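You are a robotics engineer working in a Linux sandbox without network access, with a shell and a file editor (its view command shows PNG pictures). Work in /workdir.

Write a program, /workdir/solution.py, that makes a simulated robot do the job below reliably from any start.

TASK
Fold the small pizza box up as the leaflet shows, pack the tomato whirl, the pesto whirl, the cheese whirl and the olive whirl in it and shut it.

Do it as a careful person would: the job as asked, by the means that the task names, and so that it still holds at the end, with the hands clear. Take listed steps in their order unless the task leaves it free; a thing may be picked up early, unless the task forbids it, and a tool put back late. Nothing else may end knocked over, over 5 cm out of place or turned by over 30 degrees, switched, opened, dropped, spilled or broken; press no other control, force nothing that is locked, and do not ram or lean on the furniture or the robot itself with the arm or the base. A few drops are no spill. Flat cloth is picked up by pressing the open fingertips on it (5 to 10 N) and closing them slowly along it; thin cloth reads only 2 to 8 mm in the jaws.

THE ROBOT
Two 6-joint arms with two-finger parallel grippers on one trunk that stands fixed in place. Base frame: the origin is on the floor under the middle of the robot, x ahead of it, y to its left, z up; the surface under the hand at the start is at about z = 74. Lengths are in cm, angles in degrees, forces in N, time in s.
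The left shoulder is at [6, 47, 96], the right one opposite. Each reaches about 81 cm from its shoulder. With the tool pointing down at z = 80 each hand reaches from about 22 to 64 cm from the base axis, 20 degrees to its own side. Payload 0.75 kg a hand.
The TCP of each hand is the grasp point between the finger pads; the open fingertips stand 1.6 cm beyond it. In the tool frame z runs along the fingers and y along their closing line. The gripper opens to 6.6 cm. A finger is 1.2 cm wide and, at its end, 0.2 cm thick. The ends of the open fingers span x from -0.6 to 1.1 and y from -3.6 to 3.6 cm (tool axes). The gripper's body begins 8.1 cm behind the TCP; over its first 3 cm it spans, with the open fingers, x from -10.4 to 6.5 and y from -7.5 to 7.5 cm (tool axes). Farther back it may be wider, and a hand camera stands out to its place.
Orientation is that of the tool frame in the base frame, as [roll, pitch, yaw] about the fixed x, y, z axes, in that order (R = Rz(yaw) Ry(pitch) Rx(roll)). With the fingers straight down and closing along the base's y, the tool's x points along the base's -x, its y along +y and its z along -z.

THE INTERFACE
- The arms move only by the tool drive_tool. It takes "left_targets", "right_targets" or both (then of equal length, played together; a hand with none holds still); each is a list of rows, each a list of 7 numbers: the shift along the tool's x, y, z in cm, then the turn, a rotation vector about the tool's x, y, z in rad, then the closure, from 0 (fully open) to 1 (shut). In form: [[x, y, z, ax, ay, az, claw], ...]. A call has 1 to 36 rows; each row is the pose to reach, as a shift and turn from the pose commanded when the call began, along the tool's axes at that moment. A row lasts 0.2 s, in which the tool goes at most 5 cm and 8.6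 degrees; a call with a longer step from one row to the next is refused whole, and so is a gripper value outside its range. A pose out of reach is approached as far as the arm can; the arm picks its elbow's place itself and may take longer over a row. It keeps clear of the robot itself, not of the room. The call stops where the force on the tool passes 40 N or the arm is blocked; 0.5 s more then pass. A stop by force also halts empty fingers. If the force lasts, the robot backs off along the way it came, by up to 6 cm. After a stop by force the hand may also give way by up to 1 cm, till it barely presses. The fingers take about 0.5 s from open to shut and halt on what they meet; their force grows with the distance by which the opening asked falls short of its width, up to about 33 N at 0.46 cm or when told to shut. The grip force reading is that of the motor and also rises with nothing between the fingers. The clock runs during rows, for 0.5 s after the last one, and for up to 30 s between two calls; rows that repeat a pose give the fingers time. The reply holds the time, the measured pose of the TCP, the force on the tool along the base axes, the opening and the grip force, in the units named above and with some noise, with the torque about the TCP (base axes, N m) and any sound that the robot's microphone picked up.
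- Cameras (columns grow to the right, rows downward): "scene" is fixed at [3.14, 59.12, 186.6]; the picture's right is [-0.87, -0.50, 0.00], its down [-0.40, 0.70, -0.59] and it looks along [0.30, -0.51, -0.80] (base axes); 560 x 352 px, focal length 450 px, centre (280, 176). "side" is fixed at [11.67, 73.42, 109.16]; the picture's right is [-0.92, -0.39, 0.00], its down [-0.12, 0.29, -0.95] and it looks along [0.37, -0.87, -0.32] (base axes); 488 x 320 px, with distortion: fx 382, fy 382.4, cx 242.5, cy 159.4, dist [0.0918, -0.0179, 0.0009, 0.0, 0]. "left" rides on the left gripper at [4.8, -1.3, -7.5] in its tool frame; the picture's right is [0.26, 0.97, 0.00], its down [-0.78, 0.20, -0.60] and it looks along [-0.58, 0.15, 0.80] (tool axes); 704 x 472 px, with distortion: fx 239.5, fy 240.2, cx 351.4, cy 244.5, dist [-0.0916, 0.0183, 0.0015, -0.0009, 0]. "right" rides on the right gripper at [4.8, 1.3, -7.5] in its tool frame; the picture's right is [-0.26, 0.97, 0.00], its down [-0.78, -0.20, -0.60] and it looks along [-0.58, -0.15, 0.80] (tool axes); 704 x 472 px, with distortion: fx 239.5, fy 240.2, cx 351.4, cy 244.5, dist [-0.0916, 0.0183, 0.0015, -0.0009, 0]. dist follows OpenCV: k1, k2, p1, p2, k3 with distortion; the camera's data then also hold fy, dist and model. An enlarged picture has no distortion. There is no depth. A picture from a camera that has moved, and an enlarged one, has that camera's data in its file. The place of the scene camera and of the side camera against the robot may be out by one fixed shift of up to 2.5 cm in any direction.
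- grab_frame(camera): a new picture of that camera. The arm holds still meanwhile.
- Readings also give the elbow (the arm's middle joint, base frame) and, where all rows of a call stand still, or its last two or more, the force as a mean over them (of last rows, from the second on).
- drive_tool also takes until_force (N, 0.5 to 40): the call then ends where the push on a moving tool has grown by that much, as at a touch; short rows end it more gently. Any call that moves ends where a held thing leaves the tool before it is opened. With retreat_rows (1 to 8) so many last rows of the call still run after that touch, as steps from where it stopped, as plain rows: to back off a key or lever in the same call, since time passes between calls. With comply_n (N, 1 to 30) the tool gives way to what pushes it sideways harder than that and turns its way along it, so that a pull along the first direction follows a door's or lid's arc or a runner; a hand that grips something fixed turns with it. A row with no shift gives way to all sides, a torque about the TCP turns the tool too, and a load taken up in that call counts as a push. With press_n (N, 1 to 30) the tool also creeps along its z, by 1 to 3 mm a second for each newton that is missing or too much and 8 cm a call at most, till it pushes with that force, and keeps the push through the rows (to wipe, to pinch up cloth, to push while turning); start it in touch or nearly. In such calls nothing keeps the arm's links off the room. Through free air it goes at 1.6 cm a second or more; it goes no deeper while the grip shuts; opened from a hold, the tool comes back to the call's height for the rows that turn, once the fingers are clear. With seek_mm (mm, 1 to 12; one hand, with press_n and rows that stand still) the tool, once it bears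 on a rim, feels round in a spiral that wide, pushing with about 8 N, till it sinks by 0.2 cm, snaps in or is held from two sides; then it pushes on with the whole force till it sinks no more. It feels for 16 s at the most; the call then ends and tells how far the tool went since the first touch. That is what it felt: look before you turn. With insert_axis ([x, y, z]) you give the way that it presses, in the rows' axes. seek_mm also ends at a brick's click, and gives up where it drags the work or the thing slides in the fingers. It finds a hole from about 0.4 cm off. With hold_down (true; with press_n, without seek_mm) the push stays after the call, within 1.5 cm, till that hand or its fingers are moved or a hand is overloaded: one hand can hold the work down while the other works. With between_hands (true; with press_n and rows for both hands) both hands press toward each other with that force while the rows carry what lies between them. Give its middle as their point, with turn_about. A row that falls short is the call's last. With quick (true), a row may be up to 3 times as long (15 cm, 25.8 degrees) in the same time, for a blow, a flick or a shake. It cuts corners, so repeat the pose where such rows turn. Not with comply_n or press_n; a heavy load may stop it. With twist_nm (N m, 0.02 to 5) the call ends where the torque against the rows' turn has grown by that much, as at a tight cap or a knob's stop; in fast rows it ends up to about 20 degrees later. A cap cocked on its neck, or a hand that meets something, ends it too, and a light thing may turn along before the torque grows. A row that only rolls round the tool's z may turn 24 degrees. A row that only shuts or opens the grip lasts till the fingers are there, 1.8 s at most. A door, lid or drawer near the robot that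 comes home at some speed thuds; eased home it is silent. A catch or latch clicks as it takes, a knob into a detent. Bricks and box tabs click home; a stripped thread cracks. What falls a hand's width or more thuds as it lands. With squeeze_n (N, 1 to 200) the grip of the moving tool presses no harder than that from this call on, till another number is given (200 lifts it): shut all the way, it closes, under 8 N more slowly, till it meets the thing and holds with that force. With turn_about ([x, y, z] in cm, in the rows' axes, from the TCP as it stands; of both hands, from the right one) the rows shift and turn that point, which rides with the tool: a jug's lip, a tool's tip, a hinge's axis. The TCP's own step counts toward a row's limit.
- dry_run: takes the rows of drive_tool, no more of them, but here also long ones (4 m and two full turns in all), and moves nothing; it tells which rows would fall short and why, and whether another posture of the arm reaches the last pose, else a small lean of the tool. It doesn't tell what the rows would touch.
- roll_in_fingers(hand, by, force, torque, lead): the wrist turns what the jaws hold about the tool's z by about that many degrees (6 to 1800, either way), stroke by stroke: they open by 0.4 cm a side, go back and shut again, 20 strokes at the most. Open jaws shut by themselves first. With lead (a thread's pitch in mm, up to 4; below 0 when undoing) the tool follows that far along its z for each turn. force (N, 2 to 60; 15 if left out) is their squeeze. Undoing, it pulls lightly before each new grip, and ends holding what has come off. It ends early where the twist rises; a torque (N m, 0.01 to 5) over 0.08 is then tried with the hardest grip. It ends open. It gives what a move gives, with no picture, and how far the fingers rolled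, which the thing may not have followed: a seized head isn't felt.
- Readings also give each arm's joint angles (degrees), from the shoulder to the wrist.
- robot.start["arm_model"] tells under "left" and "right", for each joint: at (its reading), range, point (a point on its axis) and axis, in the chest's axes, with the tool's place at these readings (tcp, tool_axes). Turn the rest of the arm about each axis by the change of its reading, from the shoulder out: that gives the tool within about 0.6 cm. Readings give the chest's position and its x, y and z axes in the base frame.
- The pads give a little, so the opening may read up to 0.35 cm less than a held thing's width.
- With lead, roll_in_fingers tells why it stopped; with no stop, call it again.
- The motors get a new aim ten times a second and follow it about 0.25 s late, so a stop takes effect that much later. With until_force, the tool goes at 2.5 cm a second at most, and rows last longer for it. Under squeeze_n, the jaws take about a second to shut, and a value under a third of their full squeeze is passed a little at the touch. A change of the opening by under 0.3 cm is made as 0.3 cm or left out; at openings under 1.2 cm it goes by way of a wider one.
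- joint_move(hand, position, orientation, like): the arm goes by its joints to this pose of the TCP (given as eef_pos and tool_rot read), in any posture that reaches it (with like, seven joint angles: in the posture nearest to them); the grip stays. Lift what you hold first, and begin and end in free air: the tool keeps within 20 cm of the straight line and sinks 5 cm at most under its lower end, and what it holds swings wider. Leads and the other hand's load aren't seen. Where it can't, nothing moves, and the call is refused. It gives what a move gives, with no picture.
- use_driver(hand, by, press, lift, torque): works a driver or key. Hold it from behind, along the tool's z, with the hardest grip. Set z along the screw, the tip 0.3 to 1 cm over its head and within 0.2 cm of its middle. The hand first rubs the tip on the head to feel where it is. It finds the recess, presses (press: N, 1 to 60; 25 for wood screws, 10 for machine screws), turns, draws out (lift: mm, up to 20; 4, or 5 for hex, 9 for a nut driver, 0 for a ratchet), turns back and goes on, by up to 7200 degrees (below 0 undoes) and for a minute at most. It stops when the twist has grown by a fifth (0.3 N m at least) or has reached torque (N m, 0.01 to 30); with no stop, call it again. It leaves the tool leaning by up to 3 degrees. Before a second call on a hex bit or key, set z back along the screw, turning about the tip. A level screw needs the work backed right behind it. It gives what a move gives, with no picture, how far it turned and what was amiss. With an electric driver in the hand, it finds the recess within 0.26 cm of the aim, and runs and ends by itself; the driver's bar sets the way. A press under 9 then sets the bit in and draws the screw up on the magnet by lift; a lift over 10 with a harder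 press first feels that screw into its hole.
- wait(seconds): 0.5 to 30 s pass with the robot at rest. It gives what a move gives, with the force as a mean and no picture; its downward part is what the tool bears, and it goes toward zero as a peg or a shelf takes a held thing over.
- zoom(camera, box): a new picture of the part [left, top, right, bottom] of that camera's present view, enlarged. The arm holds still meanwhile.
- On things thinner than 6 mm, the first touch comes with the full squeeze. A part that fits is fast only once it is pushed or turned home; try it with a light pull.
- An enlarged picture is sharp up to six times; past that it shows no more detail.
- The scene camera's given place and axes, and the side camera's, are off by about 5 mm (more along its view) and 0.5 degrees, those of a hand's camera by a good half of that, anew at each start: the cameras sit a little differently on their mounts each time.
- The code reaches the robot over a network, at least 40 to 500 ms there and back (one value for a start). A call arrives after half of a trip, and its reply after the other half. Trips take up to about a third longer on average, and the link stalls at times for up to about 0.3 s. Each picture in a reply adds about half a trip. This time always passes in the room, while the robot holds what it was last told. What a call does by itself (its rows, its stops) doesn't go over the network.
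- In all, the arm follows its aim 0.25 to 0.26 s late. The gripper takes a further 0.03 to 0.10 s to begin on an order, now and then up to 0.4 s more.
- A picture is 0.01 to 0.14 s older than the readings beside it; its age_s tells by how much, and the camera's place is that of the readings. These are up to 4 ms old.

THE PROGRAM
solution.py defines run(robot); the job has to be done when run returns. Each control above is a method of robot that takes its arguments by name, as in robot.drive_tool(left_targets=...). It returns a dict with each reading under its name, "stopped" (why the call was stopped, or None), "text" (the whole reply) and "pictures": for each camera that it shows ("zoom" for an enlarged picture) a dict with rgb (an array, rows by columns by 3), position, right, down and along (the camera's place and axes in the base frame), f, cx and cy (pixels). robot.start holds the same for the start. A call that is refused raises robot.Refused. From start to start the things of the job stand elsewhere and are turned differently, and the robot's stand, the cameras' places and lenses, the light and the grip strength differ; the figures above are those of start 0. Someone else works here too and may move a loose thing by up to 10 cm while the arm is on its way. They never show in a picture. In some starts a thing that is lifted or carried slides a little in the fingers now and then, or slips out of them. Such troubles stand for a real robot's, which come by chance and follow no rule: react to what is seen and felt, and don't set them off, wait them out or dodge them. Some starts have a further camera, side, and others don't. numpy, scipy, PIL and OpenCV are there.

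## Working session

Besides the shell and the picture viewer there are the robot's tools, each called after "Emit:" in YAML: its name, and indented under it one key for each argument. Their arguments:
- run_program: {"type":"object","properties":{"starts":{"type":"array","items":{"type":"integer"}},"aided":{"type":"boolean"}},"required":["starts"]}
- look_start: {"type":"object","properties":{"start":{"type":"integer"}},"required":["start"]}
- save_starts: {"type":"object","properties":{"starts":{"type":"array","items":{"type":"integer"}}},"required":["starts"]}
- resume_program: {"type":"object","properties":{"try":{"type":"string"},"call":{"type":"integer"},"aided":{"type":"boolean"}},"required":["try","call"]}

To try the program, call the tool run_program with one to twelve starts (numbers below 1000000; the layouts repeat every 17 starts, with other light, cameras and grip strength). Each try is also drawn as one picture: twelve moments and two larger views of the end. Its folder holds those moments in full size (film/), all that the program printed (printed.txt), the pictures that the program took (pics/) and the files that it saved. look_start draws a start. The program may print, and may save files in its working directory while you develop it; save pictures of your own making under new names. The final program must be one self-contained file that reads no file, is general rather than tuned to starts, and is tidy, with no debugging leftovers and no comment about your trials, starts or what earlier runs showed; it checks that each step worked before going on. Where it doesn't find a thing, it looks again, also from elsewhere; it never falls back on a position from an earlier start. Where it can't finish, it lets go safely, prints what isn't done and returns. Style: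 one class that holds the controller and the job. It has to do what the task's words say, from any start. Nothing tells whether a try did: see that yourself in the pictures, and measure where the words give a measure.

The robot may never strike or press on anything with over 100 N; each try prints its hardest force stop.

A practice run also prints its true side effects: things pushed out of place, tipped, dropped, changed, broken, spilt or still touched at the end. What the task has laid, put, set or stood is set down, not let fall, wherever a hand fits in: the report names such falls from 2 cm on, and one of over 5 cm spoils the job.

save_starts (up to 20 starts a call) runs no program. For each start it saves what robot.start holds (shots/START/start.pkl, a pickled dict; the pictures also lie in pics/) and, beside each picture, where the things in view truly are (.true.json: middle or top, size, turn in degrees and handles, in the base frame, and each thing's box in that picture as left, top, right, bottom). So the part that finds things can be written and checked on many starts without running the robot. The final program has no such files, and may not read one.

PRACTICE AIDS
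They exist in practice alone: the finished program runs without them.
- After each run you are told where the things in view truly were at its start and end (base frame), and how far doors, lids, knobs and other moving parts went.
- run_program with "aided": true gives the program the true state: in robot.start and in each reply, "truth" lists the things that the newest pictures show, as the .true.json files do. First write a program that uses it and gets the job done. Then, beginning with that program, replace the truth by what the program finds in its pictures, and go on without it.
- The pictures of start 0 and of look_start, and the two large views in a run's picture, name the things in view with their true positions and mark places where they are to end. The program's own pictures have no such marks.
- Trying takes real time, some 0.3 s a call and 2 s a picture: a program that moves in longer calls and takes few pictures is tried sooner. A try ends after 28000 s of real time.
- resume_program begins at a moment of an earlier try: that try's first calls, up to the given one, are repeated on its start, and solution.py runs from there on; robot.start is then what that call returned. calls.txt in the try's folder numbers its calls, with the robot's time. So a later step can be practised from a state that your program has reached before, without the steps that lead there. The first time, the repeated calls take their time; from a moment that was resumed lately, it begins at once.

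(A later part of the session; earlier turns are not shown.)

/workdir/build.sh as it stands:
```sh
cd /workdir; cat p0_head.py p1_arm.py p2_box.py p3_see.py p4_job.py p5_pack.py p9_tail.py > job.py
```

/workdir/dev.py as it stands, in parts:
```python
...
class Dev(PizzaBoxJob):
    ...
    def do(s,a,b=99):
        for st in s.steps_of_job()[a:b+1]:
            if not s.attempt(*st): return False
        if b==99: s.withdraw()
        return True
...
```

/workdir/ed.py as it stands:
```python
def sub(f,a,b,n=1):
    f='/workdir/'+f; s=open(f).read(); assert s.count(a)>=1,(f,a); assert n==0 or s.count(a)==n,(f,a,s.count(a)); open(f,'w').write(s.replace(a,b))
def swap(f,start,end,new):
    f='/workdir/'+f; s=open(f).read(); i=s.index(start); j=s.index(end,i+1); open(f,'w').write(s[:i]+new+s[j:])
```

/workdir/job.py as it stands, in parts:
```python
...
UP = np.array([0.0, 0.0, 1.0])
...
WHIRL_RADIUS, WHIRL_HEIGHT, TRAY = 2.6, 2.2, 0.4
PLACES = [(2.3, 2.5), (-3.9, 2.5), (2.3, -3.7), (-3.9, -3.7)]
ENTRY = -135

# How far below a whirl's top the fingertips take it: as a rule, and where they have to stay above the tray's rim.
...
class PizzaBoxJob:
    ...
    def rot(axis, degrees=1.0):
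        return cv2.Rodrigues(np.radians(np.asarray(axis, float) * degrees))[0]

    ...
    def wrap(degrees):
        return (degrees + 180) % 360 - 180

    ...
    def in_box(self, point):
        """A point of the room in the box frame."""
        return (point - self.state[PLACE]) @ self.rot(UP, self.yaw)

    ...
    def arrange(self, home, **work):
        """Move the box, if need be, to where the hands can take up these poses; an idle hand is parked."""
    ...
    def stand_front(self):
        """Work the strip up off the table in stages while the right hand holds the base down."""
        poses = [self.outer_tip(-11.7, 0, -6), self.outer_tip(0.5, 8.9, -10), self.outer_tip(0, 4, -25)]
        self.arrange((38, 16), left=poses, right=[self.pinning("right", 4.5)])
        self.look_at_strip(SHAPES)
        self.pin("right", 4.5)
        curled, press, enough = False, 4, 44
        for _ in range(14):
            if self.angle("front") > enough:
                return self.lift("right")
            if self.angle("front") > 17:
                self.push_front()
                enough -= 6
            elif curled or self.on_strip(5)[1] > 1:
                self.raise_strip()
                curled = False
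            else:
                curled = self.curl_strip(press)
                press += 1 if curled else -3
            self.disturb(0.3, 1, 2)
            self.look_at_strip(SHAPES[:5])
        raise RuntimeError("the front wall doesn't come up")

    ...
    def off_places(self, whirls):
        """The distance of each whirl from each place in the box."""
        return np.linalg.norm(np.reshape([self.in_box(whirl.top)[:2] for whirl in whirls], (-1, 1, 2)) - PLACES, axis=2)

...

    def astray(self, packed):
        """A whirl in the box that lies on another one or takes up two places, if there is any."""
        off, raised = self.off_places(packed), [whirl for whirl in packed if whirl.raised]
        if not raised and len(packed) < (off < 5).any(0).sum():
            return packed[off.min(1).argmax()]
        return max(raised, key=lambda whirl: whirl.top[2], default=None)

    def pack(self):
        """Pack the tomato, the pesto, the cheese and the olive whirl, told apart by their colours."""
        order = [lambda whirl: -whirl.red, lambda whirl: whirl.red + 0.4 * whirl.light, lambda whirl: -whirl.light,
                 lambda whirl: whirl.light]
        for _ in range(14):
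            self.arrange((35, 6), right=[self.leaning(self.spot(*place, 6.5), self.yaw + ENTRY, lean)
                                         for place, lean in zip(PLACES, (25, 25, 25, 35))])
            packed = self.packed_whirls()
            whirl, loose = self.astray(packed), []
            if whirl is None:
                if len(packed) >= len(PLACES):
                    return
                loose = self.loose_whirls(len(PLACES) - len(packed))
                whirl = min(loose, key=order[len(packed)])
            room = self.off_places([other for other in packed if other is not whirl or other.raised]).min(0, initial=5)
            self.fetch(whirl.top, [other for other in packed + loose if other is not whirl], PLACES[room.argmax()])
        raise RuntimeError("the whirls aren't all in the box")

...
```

View /workdir/pics/m.png

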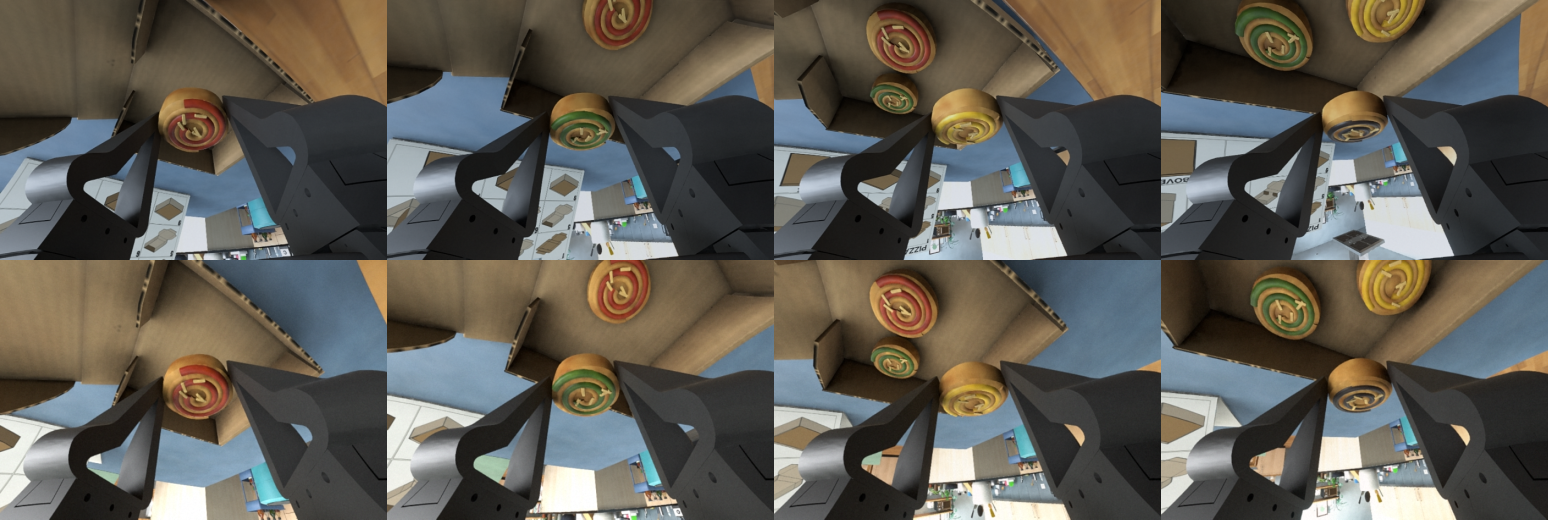

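```bash
cd /workdir && python3 - <<'E'
from ed import *
sub('p0_head.py',"PLACES = [(2.3, 2.5), (-3.9, 2.5), (2.3, -3.7), (-3.9, -3.7)]\nENTRY = -135\n",
"PLACES = [(2.4, 2.6), (-3.5, 2.6), (2.4, -3.5), (-3.5, -3.5)]\nENTRY = -135\n\n# How far from the box's middle a whirl may lie for the wings and the flap to pass it: freely, and with a push.\nCLEAR, TIGHT = 4.7, 5.1\n")
swap('p5_pack.py',"    def astray(self, packed):","    def pack(self):",'''    def astray(self, packed, limit):
        """A whirl in the box that lies on another one, takes up two places or is in the way of a wing or the flap."""
        off, raised = self.off_places(packed), [whirl for whirl in packed if whirl.raised]
        if raised:
            return max(raised, key=lambda whirl: whirl.top[2])
        if len(packed) < (off < 5).any(0).sum():
            return packed[off.min(1).argmax()]
        for whirl in packed:
            x, y, _ = self.in_box(whirl.top)
            if max(abs(x), -y) > limit:
                return whirl
        return None

''')
sub('p5_pack.py',"        for _ in range(14):\n            self.arrange((35, 6)","        for limit in [CLEAR] * 9 + [TIGHT] * 5:\n            self.arrange((35, 6)")
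sub('p5_pack.py',"whirl, loose = self.astray(packed), []","whirl, loose = self.astray(packed, limit), []")
E
sh build.sh; awk 'length>120' job.py
cp faulty.py faulty_lid.py
cat > faulty.py <<'E'
import sys
sys.path.insert(0,'/workdir')
from dev import *
class Faulty(Dev):
    """The first placing at some places is shifted, to try the way back."""
    def put(s,place,lean,depth):
        k=PLACES.index(place); shift=s.faults.pop(k,None)
        print('PUT',k,'lean',lean,'depth',depth,'FAULT' if shift else '',shift or '')
        super().put(tuple(np.add(place,shift or 0)),lean,depth)
    def pick(s,top,toward,lean,depth):
        ok=super().pick(top,toward,lean,depth); print('PICK',np.round(s.in_box(top)[:2],1),'turn',round(s.wrap(toward-s.yaw)),'lean',lean,ok); return ok
    def packed_whirls(s):
        P=super().packed_whirls(); T=s.robot.T; b=T['box']; R=s.rot(UP,b['yaw'])
        W={k[:3]:((np.array(t['centre'])-b['centre'])@R).round(1).tolist() for k,t in T.items() if 'whirl' in k}
        print('PACKED',[np.round(s.in_box(w.top)[:2],1).tolist() for w in P],{k:v for k,v in W.items() if max(np.abs(v[:2]))<8}); return P
@guard
def run(robot):
    h=int(abs(robot.start['left_eef_pos'][0]*100)+abs(robot.start['right_eef_pos'][1]*100))
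    d=Faulty(robot)
    d.faults=[{1:(-1.3,0),3:(0,-1.2)},{2:(0,-1.5),3:(-1.1,0)},{1:(-1.3,0),3:(-.9,-.9)},{1:(1.1,0),2:(0,1.1),3:(-1.1,0)}][h%4]; print('FAULTS',d.faults)
    d.do(0,99)
E
cp faulty.py solution.py; python3 -c "import solution"; df -h /workdir | tail -1
```

```text
/dev/vda        252G   18G   64G  23% /
```

Emit:
run_program:
  starts: [261,270,271,272,273,274,275,276,277,278,279,280]
  aided: true

```text
start 261: the program ran to its end; ended at 1573 s after 741 calls; force stops 0; side effects: none; picture: runs/113_start261/film.png
truly, at the start (base frame, cm): small pizza box middle [41.1, 9.7, 74.1], turned 151.0 degrees; tomato whirl middle [28.7, -32.3, 75.5], turned -98.0 degrees; small pizza box inside top [41.1, 9.5, 74.3], turned 151.0 degrees; pesto whirl middle [27.5, -40.8, 75.5], turned -28.0 degrees; cheese whirl middle [37.2, -33.5, 75.5], turned 42.0 degrees; olive whirl middle [36.0, -42.0, 75.5], turned 112.0 degrees; small pizza box lid middle [30.5, -9.5, 74.1], turned to 0.0 degrees (shut 90.0, open 0.0); small pizza box right lid wing middle [21.9, -5.1, 74.1], turned to 0.0 degrees (shut 90.0, open 0.0); small pizza box back wall middle [35.7, -0.1, 74.1], turned to -0.0 degrees (shut 90.0, open 0.0); small pizza box right back ear middle [26.4, 5.1, 74.1], turned to 0.0 degrees (shut 90.0, open 0.0); small pizza box left lid wing middle [38.8, -14.5, 74.1], turned to 0.0 degrees (shut 90.0, open 0.0); small pizza box lid flap middle [25.5, -18.4, 74.1], turned to 0.0 degrees (shut 90.0, open 0.0); small pizza box left back ear middle [45.1, -5.3, 74.1], turned to 0.0 degrees (shut 90.0, open 0.0); small pizza box right side middle [31.8, 14.9, 74.1], turned to -0.0 degrees (shut 90.0, open 0.0); small baking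 tray middle [32.4, -37.2, 74.5], turned -98.0 degrees; small pizza box left side middle [50.5, 4.5, 74.1], turned to -0.0 degrees (shut 90.0, open 0.0)
truly, at the end (base frame, cm): small pizza box middle [35.7, 6.9, 74.1], turned -179.0 degrees; tomato whirl middle [33.5, 4.6, 75.4], turned -56.0 degrees; small pizza box inside top [35.7, 6.7, 74.3], turned -179.0 degrees; pesto whirl middle [40.4, 4.7, 75.4], turned -16.0 degrees; cheese whirl middle [34.2, 10.4, 75.4], turned 47.0 degrees; olive whirl middle [40.2, 11.7, 75.4], turned 119.0 degrees; small baking tray middle [32.4, -37.2, 74.5], turned -98.0 degrees; small pizza box wall top middle [35.6, 15.2, 79.3], turned to 86.5 degrees (shut 90.0, open 0.0); small pizza box front wall middle [35.6, 15.6, 76.7], turned to 89.4 degrees (shut 90.0, open 0.0); small pizza box inner wall middle [35.6, 14.8, 76.8], turned to 92.7 degrees (shut 90.0, open 0.0); small pizza box right front ear middle [30.4, 15.2, 76.7], turned to 89.6 degrees (shut 90.0, open 0.0); small pizza box left front ear middle [40.8, 15.3, 76.7], turned to 89.6 degrees (shut 90.0, open 0.0); small pizza box lid flap middle [35.6, 14.4, 76.5], turned to 85.8 degrees (shut 90.0, open 0.0); small pizza box back wall middle [35.8, -1.9, 76.7], turned to 88.3 degrees (shut 90.0, open 0.0); small pizza box right back ear middle [30.5, -1.3, 76.7], turned to 94.8 degrees (shut 90.0, open 0.0); small pizza box lid middle [35.7, 6.2, 78.9], turned to 94.0 degrees (shut 90.0, open 0.0)
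truly, parts that move: small pizza box lid turns from 90 (shut) to 0 (open) degrees: 0 at the start, -1.1 to 94 on the way, 94 at the end; small pizza box right lid wing turns from 90 (shut) to 0 (open) degrees: 0 at the start, 0 to 172 on the way, 88.8 at the end; small pizza box back wall turns from 90 (shut) to 0 (open) degrees: -0 at the start, -1 to 90.7 on the way, 88.3 at the end; small pizza box right back ear turns from 90 (shut) to 0 (open) degrees: 0 at the start, -3.7 to 172 on the way, 94.8 at the end; small pizza box left lid wing turns from 90 (shut) to 0 (open) degrees: 0 at the start, 0 to 172 on the way, 91.4 at the end; small pizza box lid flap turns from 90 (shut) to 0 (open) degrees: 0 at the start, 0 to 123.2 on the way, 85.8 at the end; small pizza box left back ear turns from 90 (shut) to 0 (open) degrees: 0 at the start, -4.9 to 172 on the way, 94.8 at the end; small pizza box right side turns from 90 (shut) to 0 (open) degrees: -0 at the start, -0 to 136.9 on the way, 89.8 at the end

start 270: the program ran to its end; ended at 1489 s after 748 calls; force stops 2, the hardest at 40 N; side effects: none; picture: runs/113_start270/film.png
truly, at the start (base frame, cm): small pizza box middle [31.0, 19.3, 74.1], turned -108.0 degrees; tomato whirl middle [56.8, -17.4, 75.5], turned -50.0 degrees; small pizza box inside top [31.1, 19.2, 74.3], turned -108.0 degrees; pesto whirl middle [62.4, -23.9, 75.5], turned 20.0 degrees; cheese whirl middle [63.4, -11.8, 75.5], turned 90.0 degrees; olive whirl middle [68.9, -18.4, 75.5], turned 160.0 degrees; small pizza box right side middle [27.7, 9.1, 74.1], turned to -0.0 degrees (shut 90.0, open 0.0); small pizza box right back ear middle [38.3, 5.7, 74.1], turned to 0.0 degrees (shut 90.0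, open 0.0); small pizza box back wall middle [41.7, 15.8, 74.1], turned to -0.0 degrees (shut 90.0, open 0.0); small pizza box right front ear middle [17.0, 12.6, 74.1], turned to -0.0 degrees (shut 90.0, open 0.0); small pizza box front wall middle [20.3, 22.7, 74.1], turned to -0.0 degrees (shut 90.0, open 0.0); small pizza box left side middle [34.3, 29.5, 74.1], turned to -0.0 degrees (shut 90.0, open 0.0); small pizza box right lid wing middle [49.2, 3.2, 74.1], turned to 0.0 degrees (shut 90.0, open 0.0); small pizza box left back ear middle [44.9, 26.0, 74.1], turned to 0.0 degrees (shut 90.0, open 0.0); small pizza box lid middle [51.9, 12.6, 74.1], turned to 0.0 degrees (shut 90.0, open 0.0); small pizza box wall top middle [17.5, 23.6, 74.1], turned to -0.0 degrees (shut 90.0, open 0.0)
truly, at the end (base frame, cm): small pizza box middle [35.7, 6.4, 74.1], turned 179.0 degrees; tomato whirl middle [33.4, 4.0, 75.4], turned -64.0 degrees; small pizza box inside top [35.7, 6.2, 74.3], turned 179.0 degrees; pesto whirl middle [40.2, 4.2, 75.4], turned 12.0 degrees; cheese whirl middle [34.1, 10.3, 75.4], turned 88.0 degrees; olive whirl middle [40.6, 11.1, 75.4], turned 167.0 degrees; small pizza box wall top middle [35.9, 14.7, 79.3], turned to 85.2 degrees (shut 90.0, open 0.0); small pizza box front wall middle [35.9, 15.1, 76.7], turned to 89.5 degrees (shut 90.0, open 0.0); small pizza box right front ear middle [30.7, 14.8, 76.7], turned to 89.6 degrees (shut 90.0, open 0.0); small pizza box inner wall middle [35.9, 14.4, 76.8], turned to 94.0 degrees (shut 90.0, open 0.0); small pizza box lid flap middle [35.9, 14.0, 76.5], turned to 87.4 degrees (shut 90.0, open 0.0); small pizza box left front ear middle [41.1, 14.6, 76.7], turned to 89.6 degrees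 (shut 90.0, open 0.0); small pizza box back wall middle [35.6, -2.3, 76.7], turned to 89.5 degrees (shut 90.0, open 0.0); small pizza box right back ear middle [30.3, -1.6, 76.7], turned to 94.3 degrees (shut 90.0, open 0.0); small pizza box lid middle [35.7, 5.8, 78.9], turned to 92.7 degrees (shut 90.0, open 0.0); small pizza box left back ear middle [40.9, -1.8, 76.7], turned to 93.9 degrees (shut 90.0, open 0.0)
truly, parts that move: small pizza box right side turns from 90 (shut) to 0 (open) degrees: -0 at the start, -0 to 139.9 on the way, 89.7 at the end; small pizza box right back ear turns from 90 (shut) to 0 (open) degrees: 0 at the start, -9.7 to 172 on the way, 94.3 at the end; small pizza box back wall turns from 90 (shut) to 0 (open) degrees: -0 at the start, -0.9 to 90.7 on the way, 89.5 at the end; small pizza box right front ear turns from 90 (shut) to 0 (open) degrees: -0 at the start, -9.8 to 149.8 on the way, 89.6 at the end; small pizza box front wall turns from 90 (shut) to 0 (open) degrees: -0 at the start, -0 to 90.5 on the way, 89.5 at the end; small pizza box left side turns from 90 (shut) to 0 (open) degrees: -0 at the start, -0 to 139.2 on the way, 89.7 at the end; small pizza box right lid wing turns from 90 (shut) to 0 (open) degrees: 0 at the start, 0 to 163.9 on the way, 88 at the end; small pizza box left back ear turns from 90 (shut) to 0 (open) degrees: 0 at the start, -8.3 to 172 on the way, 93.9 at the end

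start 271: the program ran to its end; ended at 1381 s after 758 calls; force stops 5, the hardest at 40 N; side effects: none; picture: runs/113_start271/film.png
truly, at the start (base frame, cm): small pizza box middle [35.6, 9.7, 74.1], turned 173.0 degrees; tomato whirl middle [31.8, -39.0, 75.5], turned -69.0 degrees; small pizza box inside top [35.6, 9.5, 74.3], turned 173.0 degrees; pesto whirl middle [34.8, -47.0, 75.5], turned 1.0 degrees; cheese whirl middle [39.8, -35.9, 75.5], turned 71.0 degrees; olive whirl middle [42.9, -44.0, 75.5], turned 141.0 degrees; small pizza box back wall middle [34.2, -1.5, 74.1], turned to -0.0 degrees (shut 90.0, open 0.0); small pizza box right back ear middle [23.6, -0.1, 74.1], turned to 0.0 degrees (shut 90.0, open 0.0); small pizza box lid middle [32.8, -12.1, 74.1], turned to 0.0 degrees (shut 90.0, open 0.0); small pizza box right lid wing middle [23.2, -11.2, 74.1], turned to 0.0 degrees (shut 90.0, open 0.0); small pizza box right side middle [24.9, 11.0, 74.1], turned to -0.0 degrees (shut 90.0, open 0.0); small baking tray middle [37.3, -41.5, 74.5], turned -69.0 degrees; small pizza box left back ear middle [44.8, -2.8, 74.1], turned to 0.0 degrees (shut 90.0, open 0.0); small pizza box left lid wing middle [42.4, -13.6, 74.1], turned to 0.0 degrees (shut 90.0, open 0.0); small pizza box lid flap middle [31.6, -22.2, 74.1], turned to 0.0 degrees (shut 90.0, open 0.0); small pizza box left side middle [46.2, 8.3, 74.1], turned to -0.0 degrees (shut 90.0, open 0.0)
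truly, at the end (base frame, cm): small pizza box middle [36.0, 5.7, 74.1], turned 180.0 degrees; tomato whirl middle [34.0, 3.0, 75.4], turned -73.0 degrees; small pizza box inside top [36.0, 5.5, 74.3], turned 180.0 degrees; pesto whirl middle [40.4, 3.5, 75.4], turned 0.0 degrees; cheese whirl middle [34.4, 9.4, 75.4], turned 67.0 degrees; olive whirl middle [40.9, 10.0, 75.4], turned 136.0 degrees; small pizza box wall top middle [36.0, 14.0, 79.3], turned to 85.7 degrees (shut 90.0, open 0.0); small baking tray middle [37.3, -41.5, 74.5], turned -69.0 degrees; small pizza box front wall middle [36.0, 14.4, 76.7], turned to 89.5 degrees (shut 90.0, open 0.0); small pizza box right front ear middle [30.8, 14.0, 76.7], turned to 89.6 degrees (shut 90.0, open 0.0); small pizza box inner wall middle [36.0, 13.7, 76.8], turned to 93.5 degrees (shut 90.0, open 0.0); small pizza box lid flap middle [36.0, 13.2, 76.5], turned to 86.4 degrees (shut 90.0, open 0.0); small pizza box left front ear middle [41.3, 14.0, 76.7], turned to 89.6 degrees (shut 90.0, open 0.0); small pizza box back wall middle [36.0, -3.0, 76.7], turned to 88.7 degrees (shut 90.0, open 0.0); small pizza box right back ear middle [30.7, -2.7, 76.7], turned to 89.5 degrees (shut 90.0, open 0.0); small pizza box left back ear middle [41.3, -2.7, 76.7], turned to 89.6 degrees (shut 90.0, open 0.0)
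truly, parts that move: small pizza box back wall turns from 90 (shut) to 0 (open) degrees: -0 at the start, -1.3 to 90.6 on the way, 88.7 at the end; small pizza box right back ear turns from 90 (shut) to 0 (open) degrees: 0 at the start, -8.4 to 172 on the way, 89.5 at the end; small pizza box lid turns from 90 (shut) to 0 (open) degrees: 0 at the start, -0.1 to 93.6 on the way, 93.6 at the end; small pizza box right lid wing turns from 90 (shut) to 0 (open) degrees: 0 at the start, 0 to 172 on the way, 88.8 at the end; small pizza box right side turns from 90 (shut) to 0 (open) degrees: -0 at the start, -0 to 139.3 on the way, 89.5 at the end; small pizza box left back ear turns from 90 (shut) to 0 (open) degrees: 0 at the start, -5.7 to 172 on the way, 89.6 at the end; small pizza box left lid wing turns from 90 (shut) to 0 (open) degrees: 0 at the start, 0 to 171.8 on the way, 91 at the end; small pizza box lid flap turns from 90 (shut) to 0 (open) degrees: 0 at the start, 0 to 120.7 on the way, 86.4 at the end

start 272: the program ran to its end; ended at 1888 s after 946 calls; force stops 1, the hardest at 40 N; side effects: wj whirl3 was dropped, not set down; olive whirl was let fall 5 cm into its place; picture: runs/113_start272/film.png
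truly, at the start (base frame, cm): small pizza box middle [33.2, 11.5, 74.1], turned -151.0 degrees; tomato whirl middle [46.4, -33.0, 75.5], turned -70.0 degrees; small pizza box inside top [33.3, 11.3, 74.3], turned -151.0 degrees; pesto whirl middle [49.4, -41.1, 75.5], turned 0.0 degrees; cheese whirl middle [54.5, -30.1, 75.5], turned 70.0 degrees; olive whirl middle [57.4, -38.1, 75.5], turned 140.0 degrees; small pizza box back wall middle [38.7, 1.7, 74.1], turned to -0.0 degrees (shut 90.0, open 0.0); small pizza box right back ear middle [29.3, -3.5, 74.1], turned to 0.0 degrees (shut 90.0, open 0.0); small pizza box right side middle [23.8, 6.3, 74.1], turned to -0.0 degrees (shut 90.0, open 0.0); small pizza box left back ear middle [48.0, 7.0, 74.1], turned to 0.0 degrees (shut 90.0, open 0.0); small pizza box lid middle [43.9, -7.6, 74.1], turned to 0.0 degrees (shut 90.0, open 0.0); small pizza box left side middle [42.5, 16.7, 74.1], turned to -0.0 degrees (shut 90.0, open 0.0); small pizza box right lid wing middle [35.6, -12.7, 74.1], turned to 0.0 degrees (shut 90.0, open 0.0); small pizza box left lid wing middle [52.5, -3.2, 74.1], turned to 0.0 degrees (shut 90.0, open 0.0); small pizza box front wall middle [27.7, 21.3, 74.1], turned to -0.0 degrees (shut 90.0, open 0.0); small pizza box right front ear middle [18.3, 16.1, 74.1], turned to -0.0 degrees (shut 90.0, open 0.0)
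truly, at the end (base frame, cm): small pizza box middle [36.7, 8.3, 74.1], turned 179.0 degrees; tomato whirl middle [34.5, 5.6, 75.4], turned -75.0 degrees; small pizza box inside top [36.7, 8.1, 74.3], turned 179.0 degrees; pesto whirl middle [41.0, 5.6, 75.4], turned 6.0 degrees; cheese whirl middle [34.8, 11.5, 75.4], turned 64.0 degrees; olive whirl middle [42.6, 13.6, 76.8], turned 126.0 degrees; small pizza box lid flap middle [36.4, -19.6, 86.2], turned to 56.3 degrees (shut 90.0, open 0.0); small pizza box right lid wing middle [28.7, -11.4, 82.3], turned to 88.3 degrees (shut 90.0, open 0.0); small pizza box lid middle [36.5, -12.1, 80.3], turned to -1.0 degrees (shut 90.0, open 0.0); small pizza box left lid wing middle [44.2, -11.6, 82.3], turned to 90.0 degrees (shut 90.0, open 0.0); small pizza box wall top middle [36.8, 16.6, 79.3], turned to 86.2 degrees (shut 90.0, open 0.0); small pizza box front wall middle [36.9, 16.9, 76.7], turned to 89.5 degrees (shut 90.0, open 0.0); small pizza box right front ear middle [31.6, 16.7, 76.8], turned to 89.6 degrees (shut 90.0, open 0.0); small pizza box inner wall middle [36.8, 16.2, 76.8], turned to 92.9 degrees (shut 90.0, open 0.0); small pizza box left front ear middle [42.1, 16.5, 76.8], turned to 89.6 degrees (shut 90.0, open 0.0); small baking tray middle [51.9, -35.6, 74.5], turned -70.0 degrees
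truly, parts that move: small pizza box back wall turns from 90 (shut) to 0 (open) degrees: -0 at the start, -0.8 to 90.7 on the way, 28.5 at the end; small pizza box right back ear turns from 90 (shut) to 0 (open) degrees: 0 at the start, -10.4 to 172 on the way, 97 at the end; small pizza box right side turns from 90 (shut) to 0 (open) degrees: -0 at the start, -0 to 139.7 on the way, 89 at the end; small pizza box left back ear turns from 90 (shut) to 0 (open) degrees: 0 at the start, -15.5 to 172 on the way, 95.5 at the end; small pizza box lid turns from 90 (shut) to 0 (open) degrees: 0 at the start, -1 to 11.5 on the way, -1 at the end; small pizza box left side turns from 90 (shut) to 0 (open) degrees: -0 at the start, -0 to 142.1 on the way, 89 at the end; small pizza box right lid wing turns from 90 (shut) to 0 (open) degrees: 0 at the start, 0 to 167.9 on the way, 88.3 at the end; small pizza box left lid wing turns from 90 (shut) to 0 (open) degrees: 0 at the start, 0 to 170.6 on the way, 90 at the end

start 273: the program ran to its end; ended at 2193 s after 1108 calls; force stops 3, the hardest at 40 N; side effects: none; picture: runs/113_start273/film.png
truly, at the start (base frame, cm): small pizza box middle [41.1, 13.0, 74.1], turned 175.0 degrees; tomato whirl middle [48.4, -27.9, 75.5], turned -99.0 degrees; small pizza box inside top [41.0, 12.9, 74.3], turned 175.0 degrees; pesto whirl middle [47.1, -36.4, 75.5], turned -29.0 degrees; cheese whirl middle [56.9, -29.2, 75.5], turned 41.0 degrees; olive whirl middle [55.6, -37.7, 75.5], turned 111.0 degrees; small pizza box lid flap middle [38.5, -19.0, 74.1], turned to 0.0 degrees (shut 90.0, open 0.0); small pizza box right back ear middle [29.5, 2.7, 74.1], turned to 0.0 degrees (shut 90.0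, open 0.0); small baking tray middle [52.0, -32.8, 74.5], turned -99.0 degrees; small pizza box right side middle [30.4, 13.9, 74.1], turned to -0.0 degrees (shut 90.0, open 0.0); small pizza box back wall middle [40.2, 1.9, 74.1], turned to -0.0 degrees (shut 90.0, open 0.0); small pizza box right lid wing middle [29.6, -8.4, 74.1], turned to 0.0 degrees (shut 90.0, open 0.0); small pizza box lid middle [39.3, -8.8, 74.1], turned to 0.0 degrees (shut 90.0, open 0.0); small pizza box left lid wing middle [49.0, -9.9, 74.1], turned to 0.0 degrees (shut 90.0, open 0.0); small pizza box left back ear middle [50.8, 1.1, 74.1], turned to 0.0 degrees (shut 90.0, open 0.0); small pizza box right front ear middle [31.3, 25.1, 74.1], turned to -0.0 degrees (shut 90.0, open 0.0)
truly, at the end (base frame, cm): small pizza box middle [36.1, 7.6, 74.1], turned 180.0 degrees; tomato whirl middle [32.9, 4.8, 75.4], turned -90.0 degrees; small pizza box inside top [36.1, 7.4, 74.3], turned 180.0 degrees; pesto whirl middle [38.9, 4.7, 75.4], turned -30.0 degrees; cheese whirl middle [34.1, 9.9, 75.4], turned 35.0 degrees; olive whirl middle [41.2, 11.0, 75.4], turned 115.0 degrees; small pizza box wall top middle [36.2, 15.9, 79.3], turned to 85.2 degrees (shut 90.0, open 0.0); small pizza box front wall middle [36.2, 16.2, 76.7], turned to 89.5 degrees (shut 90.0, open 0.0); small pizza box right front ear middle [30.9, 15.9, 76.7], turned to 89.6 degrees (shut 90.0, open 0.0); small pizza box inner wall middle [36.2, 15.5, 76.8], turned to 94.0 degrees (shut 90.0, open 0.0); small pizza box lid flap middle [36.2, 15.1, 76.5], turned to 86.4 degrees (shut 90.0, open 0.0); small pizza box left front ear middle [41.4, 15.9, 76.7], turned to 89.6 degrees (shut 90.0, open 0.0); small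 baking tray middle [51.9, -32.7, 74.5], turned -99.0 degrees; small pizza box lid middle [36.1, 6.9, 78.9], turned to 93.6 degrees (shut 90.0, open 0.0); small pizza box right side middle [28.0, 7.6, 76.7], turned to 89.6 degrees (shut 90.0, open 0.0); small pizza box right lid wing middle [28.4, 7.2, 76.9], turned to 88.0 degrees (shut 90.0, open 0.0)
truly, parts that move: small pizza box lid flap turns from 90 (shut) to 0 (open) degrees: 0 at the start, 0 to 117.5 on the way, 86.4 at the end; small pizza box right back ear turns from 90 (shut) to 0 (open) degrees: 0 at the start, -8.9 to 172 on the way, 91.4 at the end; small pizza box right side turns from 90 (shut) to 0 (open) degrees: -0 at the start, -0 to 139.6 on the way, 89.6 at the end; small pizza box back wall turns from 90 (shut) to 0 (open) degrees: -0 at the start, -0.7 to 90.5 on the way, 88.6 at the end; small pizza box right lid wing turns from 90 (shut) to 0 (open) degrees: 0 at the start, 0 to 166.3 on the way, 88 at the end; small pizza box lid turns from 90 (shut) to 0 (open) degrees: 0 at the start, -0.7 to 93.6 on the way, 93.6 at the end; small pizza box left lid wing turns from 90 (shut) to 0 (open) degrees: 0 at the start, 0 to 169.2 on the way, 89.8 at the end; small pizza box left back ear turns from 90 (shut) to 0 (open) degrees: 0 at the start, -14.6 to 172 on the way, 91 at the end

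start 274: the program ran to its end; ended at 1502 s after 823 calls; force stops 3, the hardest at 40 N; side effects: none; picture: runs/113_start274/film.png
truly, at the start (base frame, cm): small pizza box middle [53.0, 21.6, 74.1], turned 158.0 degrees; tomato whirl middle [44.3, -30.4, 75.5], turned -121.0 degrees; small pizza box inside top [52.9, 21.5, 74.3], turned 158.0 degrees; pesto whirl middle [39.8, -37.8, 75.5], turned -51.0 degrees; cheese whirl middle [51.6, -34.8, 75.5], turned 19.0 degrees; olive whirl middle [47.2, -42.2, 75.5], turned 89.0 degrees; small pizza box right lid wing middle [35.5, 4.8, 74.1], turned to 0.0 degrees (shut 90.0, open 0.0); small pizza box lid flap middle [40.7, -8.1, 74.1], turned to 0.0 degrees (shut 90.0, open 0.0); small pizza box lid middle [44.6, 1.4, 74.1], turned to 0.0 degrees (shut 90.0, open 0.0); small pizza box right back ear middle [38.8, 15.4, 74.1], turned to 0.0 degrees (shut 90.0, open 0.0); small baking tray middle [45.7, -36.3, 74.5], turned -121.0 degrees; small pizza box back wall middle [48.7, 11.3, 74.1], turned to -0.0 degrees (shut 90.0, open 0.0); small pizza box left lid wing middle [53.4, -2.6, 74.1], turned to 0.0 degrees (shut 90.0, open 0.0); small pizza box right side middle [43.1, 25.7, 74.1], turned to -0.0 degrees (shut 90.0, open 0.0); small pizza box left back ear middle [58.6, 7.2, 74.1], turned to 0.0 degrees (shut 90.0, open 0.0); small pizza box left side middle [62.9, 17.5, 74.1], turned to -0.0 degrees (shut 90.0, open 0.0)
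truly, at the end (base frame, cm): small pizza box middle [38.6, 8.9, 74.1], turned -179.0 degrees; tomato whirl middle [36.2, 6.1, 75.4], turned -79.0 degrees; small pizza box inside top [38.6, 8.8, 74.3], turned -179.0 degrees; pesto whirl middle [42.2, 6.6, 75.4], turned -55.0 degrees; cheese whirl middle [37.0, 11.3, 75.4], turned 18.0 degrees; olive whirl middle [42.6, 12.7, 75.4], turned 86.0 degrees; small pizza box wall top middle [38.5, 17.3, 79.3], turned to 85.7 degrees (shut 90.0, open 0.0); small pizza box right front ear middle [33.3, 17.2, 76.7], turned to 89.6 degrees (shut 90.0, open 0.0); small pizza box front wall middle [38.5, 17.6, 76.7], turned to 89.5 degrees (shut 90.0, open 0.0); small pizza box inner wall middle [38.5, 16.9, 76.8], turned to 93.5 degrees (shut 90.0, open 0.0); small pizza box lid flap middle [38.5, 16.5, 76.5], turned to 86.1 degrees (shut 90.0, open 0.0); small pizza box left front ear middle [43.7, 17.3, 76.7], turned to 89.6 degrees (shut 90.0, open 0.0); small baking tray middle [45.7, -36.3, 74.5], turned -121.0 degrees; small pizza box lid middle [38.6, 8.3, 78.9], turned to 93.9 degrees (shut 90.0, open 0.0); small pizza box right side middle [30.4, 8.8, 76.7], turned to 89.6 degrees (shut 90.0, open 0.0); small pizza box right lid wing middle [30.8, 8.5, 76.9], turned to 88.0 degrees (shut 90.0, open 0.0)
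truly, parts that move: small pizza box right lid wing turns from 90 (shut) to 0 (open) degrees: 0 at the start, 0 to 165.2 on the way, 88 at the end; small pizza box lid flap turns from 90 (shut) to 0 (open) degrees: 0 at the start, 0 to 120 on the way, 86.1 at the end; small pizza box lid turns from 90 (shut) to 0 (open) degrees: 0 at the start, -1.2 to 93.9 on the way, 93.9 at the end; small pizza box right back ear turns from 90 (shut) to 0 (open) degrees: 0 at the start, -11.2 to 172 on the way, 90.5 at the end; small pizza box back wall turns from 90 (shut) to 0 (open) degrees: -0 at the start, -0.6 to 90.6 on the way, 88.4 at the end; small pizza box left lid wing turns from 90 (shut) to 0 (open) degrees: 0 at the start, 0 to 171.5 on the way, 92.1 at the end; small pizza box right side turns from 90 (shut) to 0 (open) degrees: -0 at the start, -0 to 140.4 on the way, 89.6 at the end; small pizza box left back ear turns from 90 (shut) to 0 (open) degrees: 0 at the start, -4.4 to 172 on the way, 90.5 at the end

start 275: the program ran to its end; ended at 1503 s after 804 calls; force stops 3, the hardest at 40 N; side effects: none; picture: runs/113_start275/film.png
truly, at the start (base frame, cm): small pizza box middle [38.6, 13.1, 74.1], turned -157.0 degrees; tomato whirl middle [44.8, -29.1, 75.5], turned -89.0 degrees; small pizza box inside top [38.6, 12.9, 74.3], turned -157.0 degrees; pesto whirl middle [44.9, -37.7, 75.5], turned -19.0 degrees; cheese whirl middle [53.4, -29.0, 75.5], turned 51.0 degrees; olive whirl middle [53.5, -37.6, 75.5], turned 121.0 degrees; small pizza box right side middle [28.7, 8.9, 74.1], turned to 0.0 degrees (shut 90.0, open 0.0); small pizza box right back ear middle [33.0, -1.4, 74.1], turned to 0.0 degrees (shut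 90.0, open 0.0); small pizza box back wall middle [42.9, 2.7, 74.1], turned to -0.0 degrees (shut 90.0, open 0.0); small pizza box right front ear middle [24.3, 19.3, 74.1], turned to -0.0 degrees (shut 90.0, open 0.0); small pizza box right lid wing middle [38.2, -11.2, 74.1], turned to 0.0 degrees (shut 90.0, open 0.0); small pizza box front wall middle [34.2, 23.4, 74.1], turned to -0.0 degrees (shut 90.0, open 0.0); small pizza box lid middle [47.0, -7.1, 74.1], turned to 0.0 degrees (shut 90.0, open 0.0); small pizza box left side middle [48.4, 17.2, 74.1], turned to -0.0 degrees (shut 90.0, open 0.0); small pizza box left back ear middle [52.7, 6.9, 74.1], turned to 0.0 degrees (shut 90.0, open 0.0); small pizza box wall top middle [33.1, 26.1, 74.1], turned to -0.0 degrees (shut 90.0, open 0.0)
truly, at the end (base frame, cm): small pizza box middle [35.8, 10.3, 74.1], turned -180.0 degrees; tomato whirl middle [33.7, 8.0, 75.4], turned -82.0 degrees; small pizza box inside top [35.8, 10.1, 74.3], turned -180.0 degrees; pesto whirl middle [40.2, 8.0, 75.4], turned -17.0 degrees; cheese whirl middle [33.8, 13.9, 75.4], turned 73.0 degrees; olive whirl middle [40.8, 15.2, 75.4], turned 121.0 degrees; small pizza box wall top middle [35.8, 18.7, 79.3], turned to 85.1 degrees (shut 90.0, open 0.0); small pizza box front wall middle [35.8, 19.0, 76.7], turned to 89.5 degrees (shut 90.0, open 0.0); small pizza box inner wall middle [35.8, 18.3, 76.8], turned to 94.1 degrees (shut 90.0, open 0.0); small pizza box right front ear middle [30.6, 18.6, 76.7], turned to 89.6 degrees (shut 90.0, open 0.0); small pizza box lid flap middle [35.8, 17.9, 76.5], turned to 86.2 degrees (shut 90.0, open 0.0); small pizza box left front ear middle [41.0, 18.7, 76.7], turned to 89.6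 degrees (shut 90.0, open 0.0); small baking tray middle [49.2, -33.4, 74.5], turned -89.0 degrees; small pizza box lid middle [35.8, 9.7, 78.9], turned to 93.7 degrees (shut 90.0, open 0.0); small pizza box right side middle [27.7, 10.3, 76.7], turned to 89.9 degrees (shut 90.0, open 0.0); small pizza box right lid wing middle [28.1, 9.9, 76.9], turned to 88.0 degrees (shut 90.0, open 0.0)
truly, parts that move: small pizza box right side turns from 90 (shut) to 0 (open) degrees: 0 at the start, 0 to 139.5 on the way, 89.9 at the end; small pizza box right back ear turns from 90 (shut) to 0 (open) degrees: 0 at the start, -8.9 to 172 on the way, 97.7 at the end; small pizza box back wall turns from 90 (shut) to 0 (open) degrees: -0 at the start, -0.7 to 90.7 on the way, 88.6 at the end; small pizza box right front ear turns from 90 (shut) to 0 (open) degrees: -0 at the start, -8.9 to 149 on the way, 89.6 at the end; small pizza box right lid wing turns from 90 (shut) to 0 (open) degrees: 0 at the start, 0 to 166 on the way, 88 at the end; small pizza box front wall turns from 90 (shut) to 0 (open) degrees: -0 at the start, -0 to 90.5 on the way, 89.5 at the end; small pizza box lid turns from 90 (shut) to 0 (open) degrees: 0 at the start, -1.5 to 93.7 on the way, 93.7 at the end; small pizza box left side turns from 90 (shut) to 0 (open) degrees: -0 at the start, -0 to 141.2 on the way, 89.7 at the end

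start 276: the program ran to its end; ended at 1385 s after 764 calls; force stops 0; side effects: none; picture: runs/113_start276/film.png
truly, at the start (base frame, cm): small pizza box middle [46.3, 12.1, 74.1], turned -178.0 degrees; tomato whirl middle [33.9, -38.1, 75.5], turned -92.0 degrees; small pizza box inside top [46.3, 12.0, 74.3], turned -178.0 degrees; pesto whirl middle [33.6, -46.7, 75.5], turned -22.0 degrees; cheese whirl middle [42.5, -38.4, 75.5], turned 48.0 degrees; olive whirl middle [42.2, -47.0, 75.5], turned 118.0 degrees; small pizza box right back ear middle [35.9, 0.6, 74.1], turned to 0.0 degrees (shut 90.0, open 0.0); small pizza box right lid wing middle [37.3, -10.4, 74.1], turned to 0.0 degrees (shut 90.0, open 0.0); small pizza box right side middle [35.6, 11.8, 74.1], turned to -0.0 degrees (shut 90.0, open 0.0); small baking tray middle [38.1, -42.5, 74.5], turned -92.0 degrees; small pizza box back wall middle [46.6, 0.9, 74.1], turned to -0.0 degrees (shut 90.0, open 0.0); small pizza box lid middle [47.0, -9.8, 74.1], turned to 0.0 degrees (shut 90.0, open 0.0); small pizza box lid flap middle [47.3, -20.0, 74.1], turned to 0.0 degrees (shut 90.0, open 0.0); small pizza box right front ear middle [35.2, 23.0, 74.1], turned to -0.0 degrees (shut 90.0, open 0.0); small pizza box left lid wing middle [56.6, -9.8, 74.1], turned to 0.0 degrees (shut 90.0, open 0.0); small pizza box left back ear middle [57.3, 1.3, 74.1], turned to 0.0 degrees (shut 90.0, open 0.0)
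truly, at the end (base frame, cm): small pizza box middle [34.9, 6.7, 74.1], turned -179.0 degrees; tomato whirl middle [32.8, 4.2, 75.4], turned -94.0 degrees; small pizza box inside top [34.9, 6.6, 74.3], turned -179.0 degrees; pesto whirl middle [39.7, 4.0, 75.4], turned -24.0 degrees; cheese whirl middle [33.1, 9.6, 75.4], turned 45.0 degrees; olive whirl middle [38.6, 10.6, 75.4], turned 102.0 degrees; small pizza box wall top middle [34.8, 15.1, 79.3], turned to 85.9 degrees (shut 90.0, open 0.0); small pizza box front wall middle [34.7, 15.4, 76.7], turned to 89.5 degrees (shut 90.0, open 0.0); small baking tray middle [38.1, -42.6, 74.5], turned -92.0 degrees; small pizza box inner wall middle [34.8, 14.7, 76.8], turned to 93.3 degrees (shut 90.0, open 0.0); small pizza box right front ear middle [29.5, 14.9, 76.7], turned to 89.6 degrees (shut 90.0, open 0.0); small pizza box left front ear middle [40.0, 15.2, 76.7], turned to 89.6 degrees (shut 90.0, open 0.0); small pizza box lid flap middle [34.8, 14.3, 76.5], turned to 85.7 degrees (shut 90.0, open 0.0); small pizza box back wall middle [35.1, -2.0, 76.7], turned to 88.0 degrees (shut 90.0, open 0.0); small pizza box right back ear middle [29.8, -1.6, 76.7], turned to 92.5 degrees (shut 90.0, open 0.0); small pizza box lid middle [35.0, 6.0, 78.9], turned to 94.1 degrees (shut 90.0, open 0.0)
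truly, parts that move: small pizza box right back ear turns from 90 (shut) to 0 (open) degrees: 0 at the start, -9.8 to 172 on the way, 92.5 at the end; small pizza box right lid wing turns from 90 (shut) to 0 (open) degrees: 0 at the start, 0 to 172 on the way, 89.1 at the end; small pizza box right side turns from 90 (shut) to 0 (open) degrees: -0 at the start, -0 to 139.8 on the way, 89.7 at the end; small pizza box back wall turns from 90 (shut) to 0 (open) degrees: -0 at the start, -0.3 to 90.6 on the way, 88 at the end; small pizza box lid turns from 90 (shut) to 0 (open) degrees: 0 at the start, -1.2 to 94.1 on the way, 94.1 at the end; small pizza box lid flap turns from 90 (shut) to 0 (open) degrees: 0 at the start, 0 to 121.1 on the way, 85.7 at the end; small pizza box right front ear turns from 90 (shut) to 0 (open) degrees: -0 at the start, -9.8 to 148.8 on the way, 89.6 at the end; small pizza box left lid wing turns from 90 (shut) to 0 (open) degrees: 0 at the start, 0 to 172 on the way, 93.2 at the end

start 277: the program ran to its end; ended at 1633 s after 841 calls; force stops 2, the hardest at 42 N; side effects: none; picture: runs/113_start277/film.png
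truly, at the start (base frame, cm): small pizza box middle [44.0, 12.7, 74.1], turned 172.0 degrees; tomato whirl middle [37.1, -33.6, 75.5], turned -115.0 degrees; small pizza box inside top [44.0, 12.5, 74.3], turned 172.0 degrees; pesto whirl middle [33.4, -41.4, 75.5], turned -45.0 degrees; cheese whirl middle [44.9, -37.2, 75.5], turned 25.0 degrees; olive whirl middle [41.2, -45.0, 75.5], turned 95.0 degrees; small pizza box right back ear middle [31.9, 3.1, 74.1], turned to 0.0 degrees (shut 90.0, open 0.0); small pizza box back wall middle [42.4, 1.6, 74.1], turned to -0.0 degrees (shut 90.0, open 0.0); small pizza box right lid wing middle [31.3, -8.0, 74.1], turned to 0.0 degrees (shut 90.0, open 0.0); small pizza box lid middle [40.9, -9.0, 74.1], turned to 0.0 degrees (shut 90.0, open 0.0); small pizza box right side middle [33.4, 14.2, 74.1], turned to -0.0 degrees (shut 90.0, open 0.0); small pizza box left back ear middle [53.0, 0.1, 74.1], turned to 0.0 degrees (shut 90.0, open 0.0); small pizza box left lid wing middle [50.4, -10.7, 74.1], turned to 0.0 degrees (shut 90.0, open 0.0); small pizza box lid flap middle [39.4, -19.2, 74.1], turned to 0.0 degrees (shut 90.0, open 0.0); small pizza box left side middle [54.7, 11.1, 74.1], turned to -0.0 degrees (shut 90.0, open 0.0); small baking tray middle [39.2, -39.3, 74.5], turned -115.0 degrees
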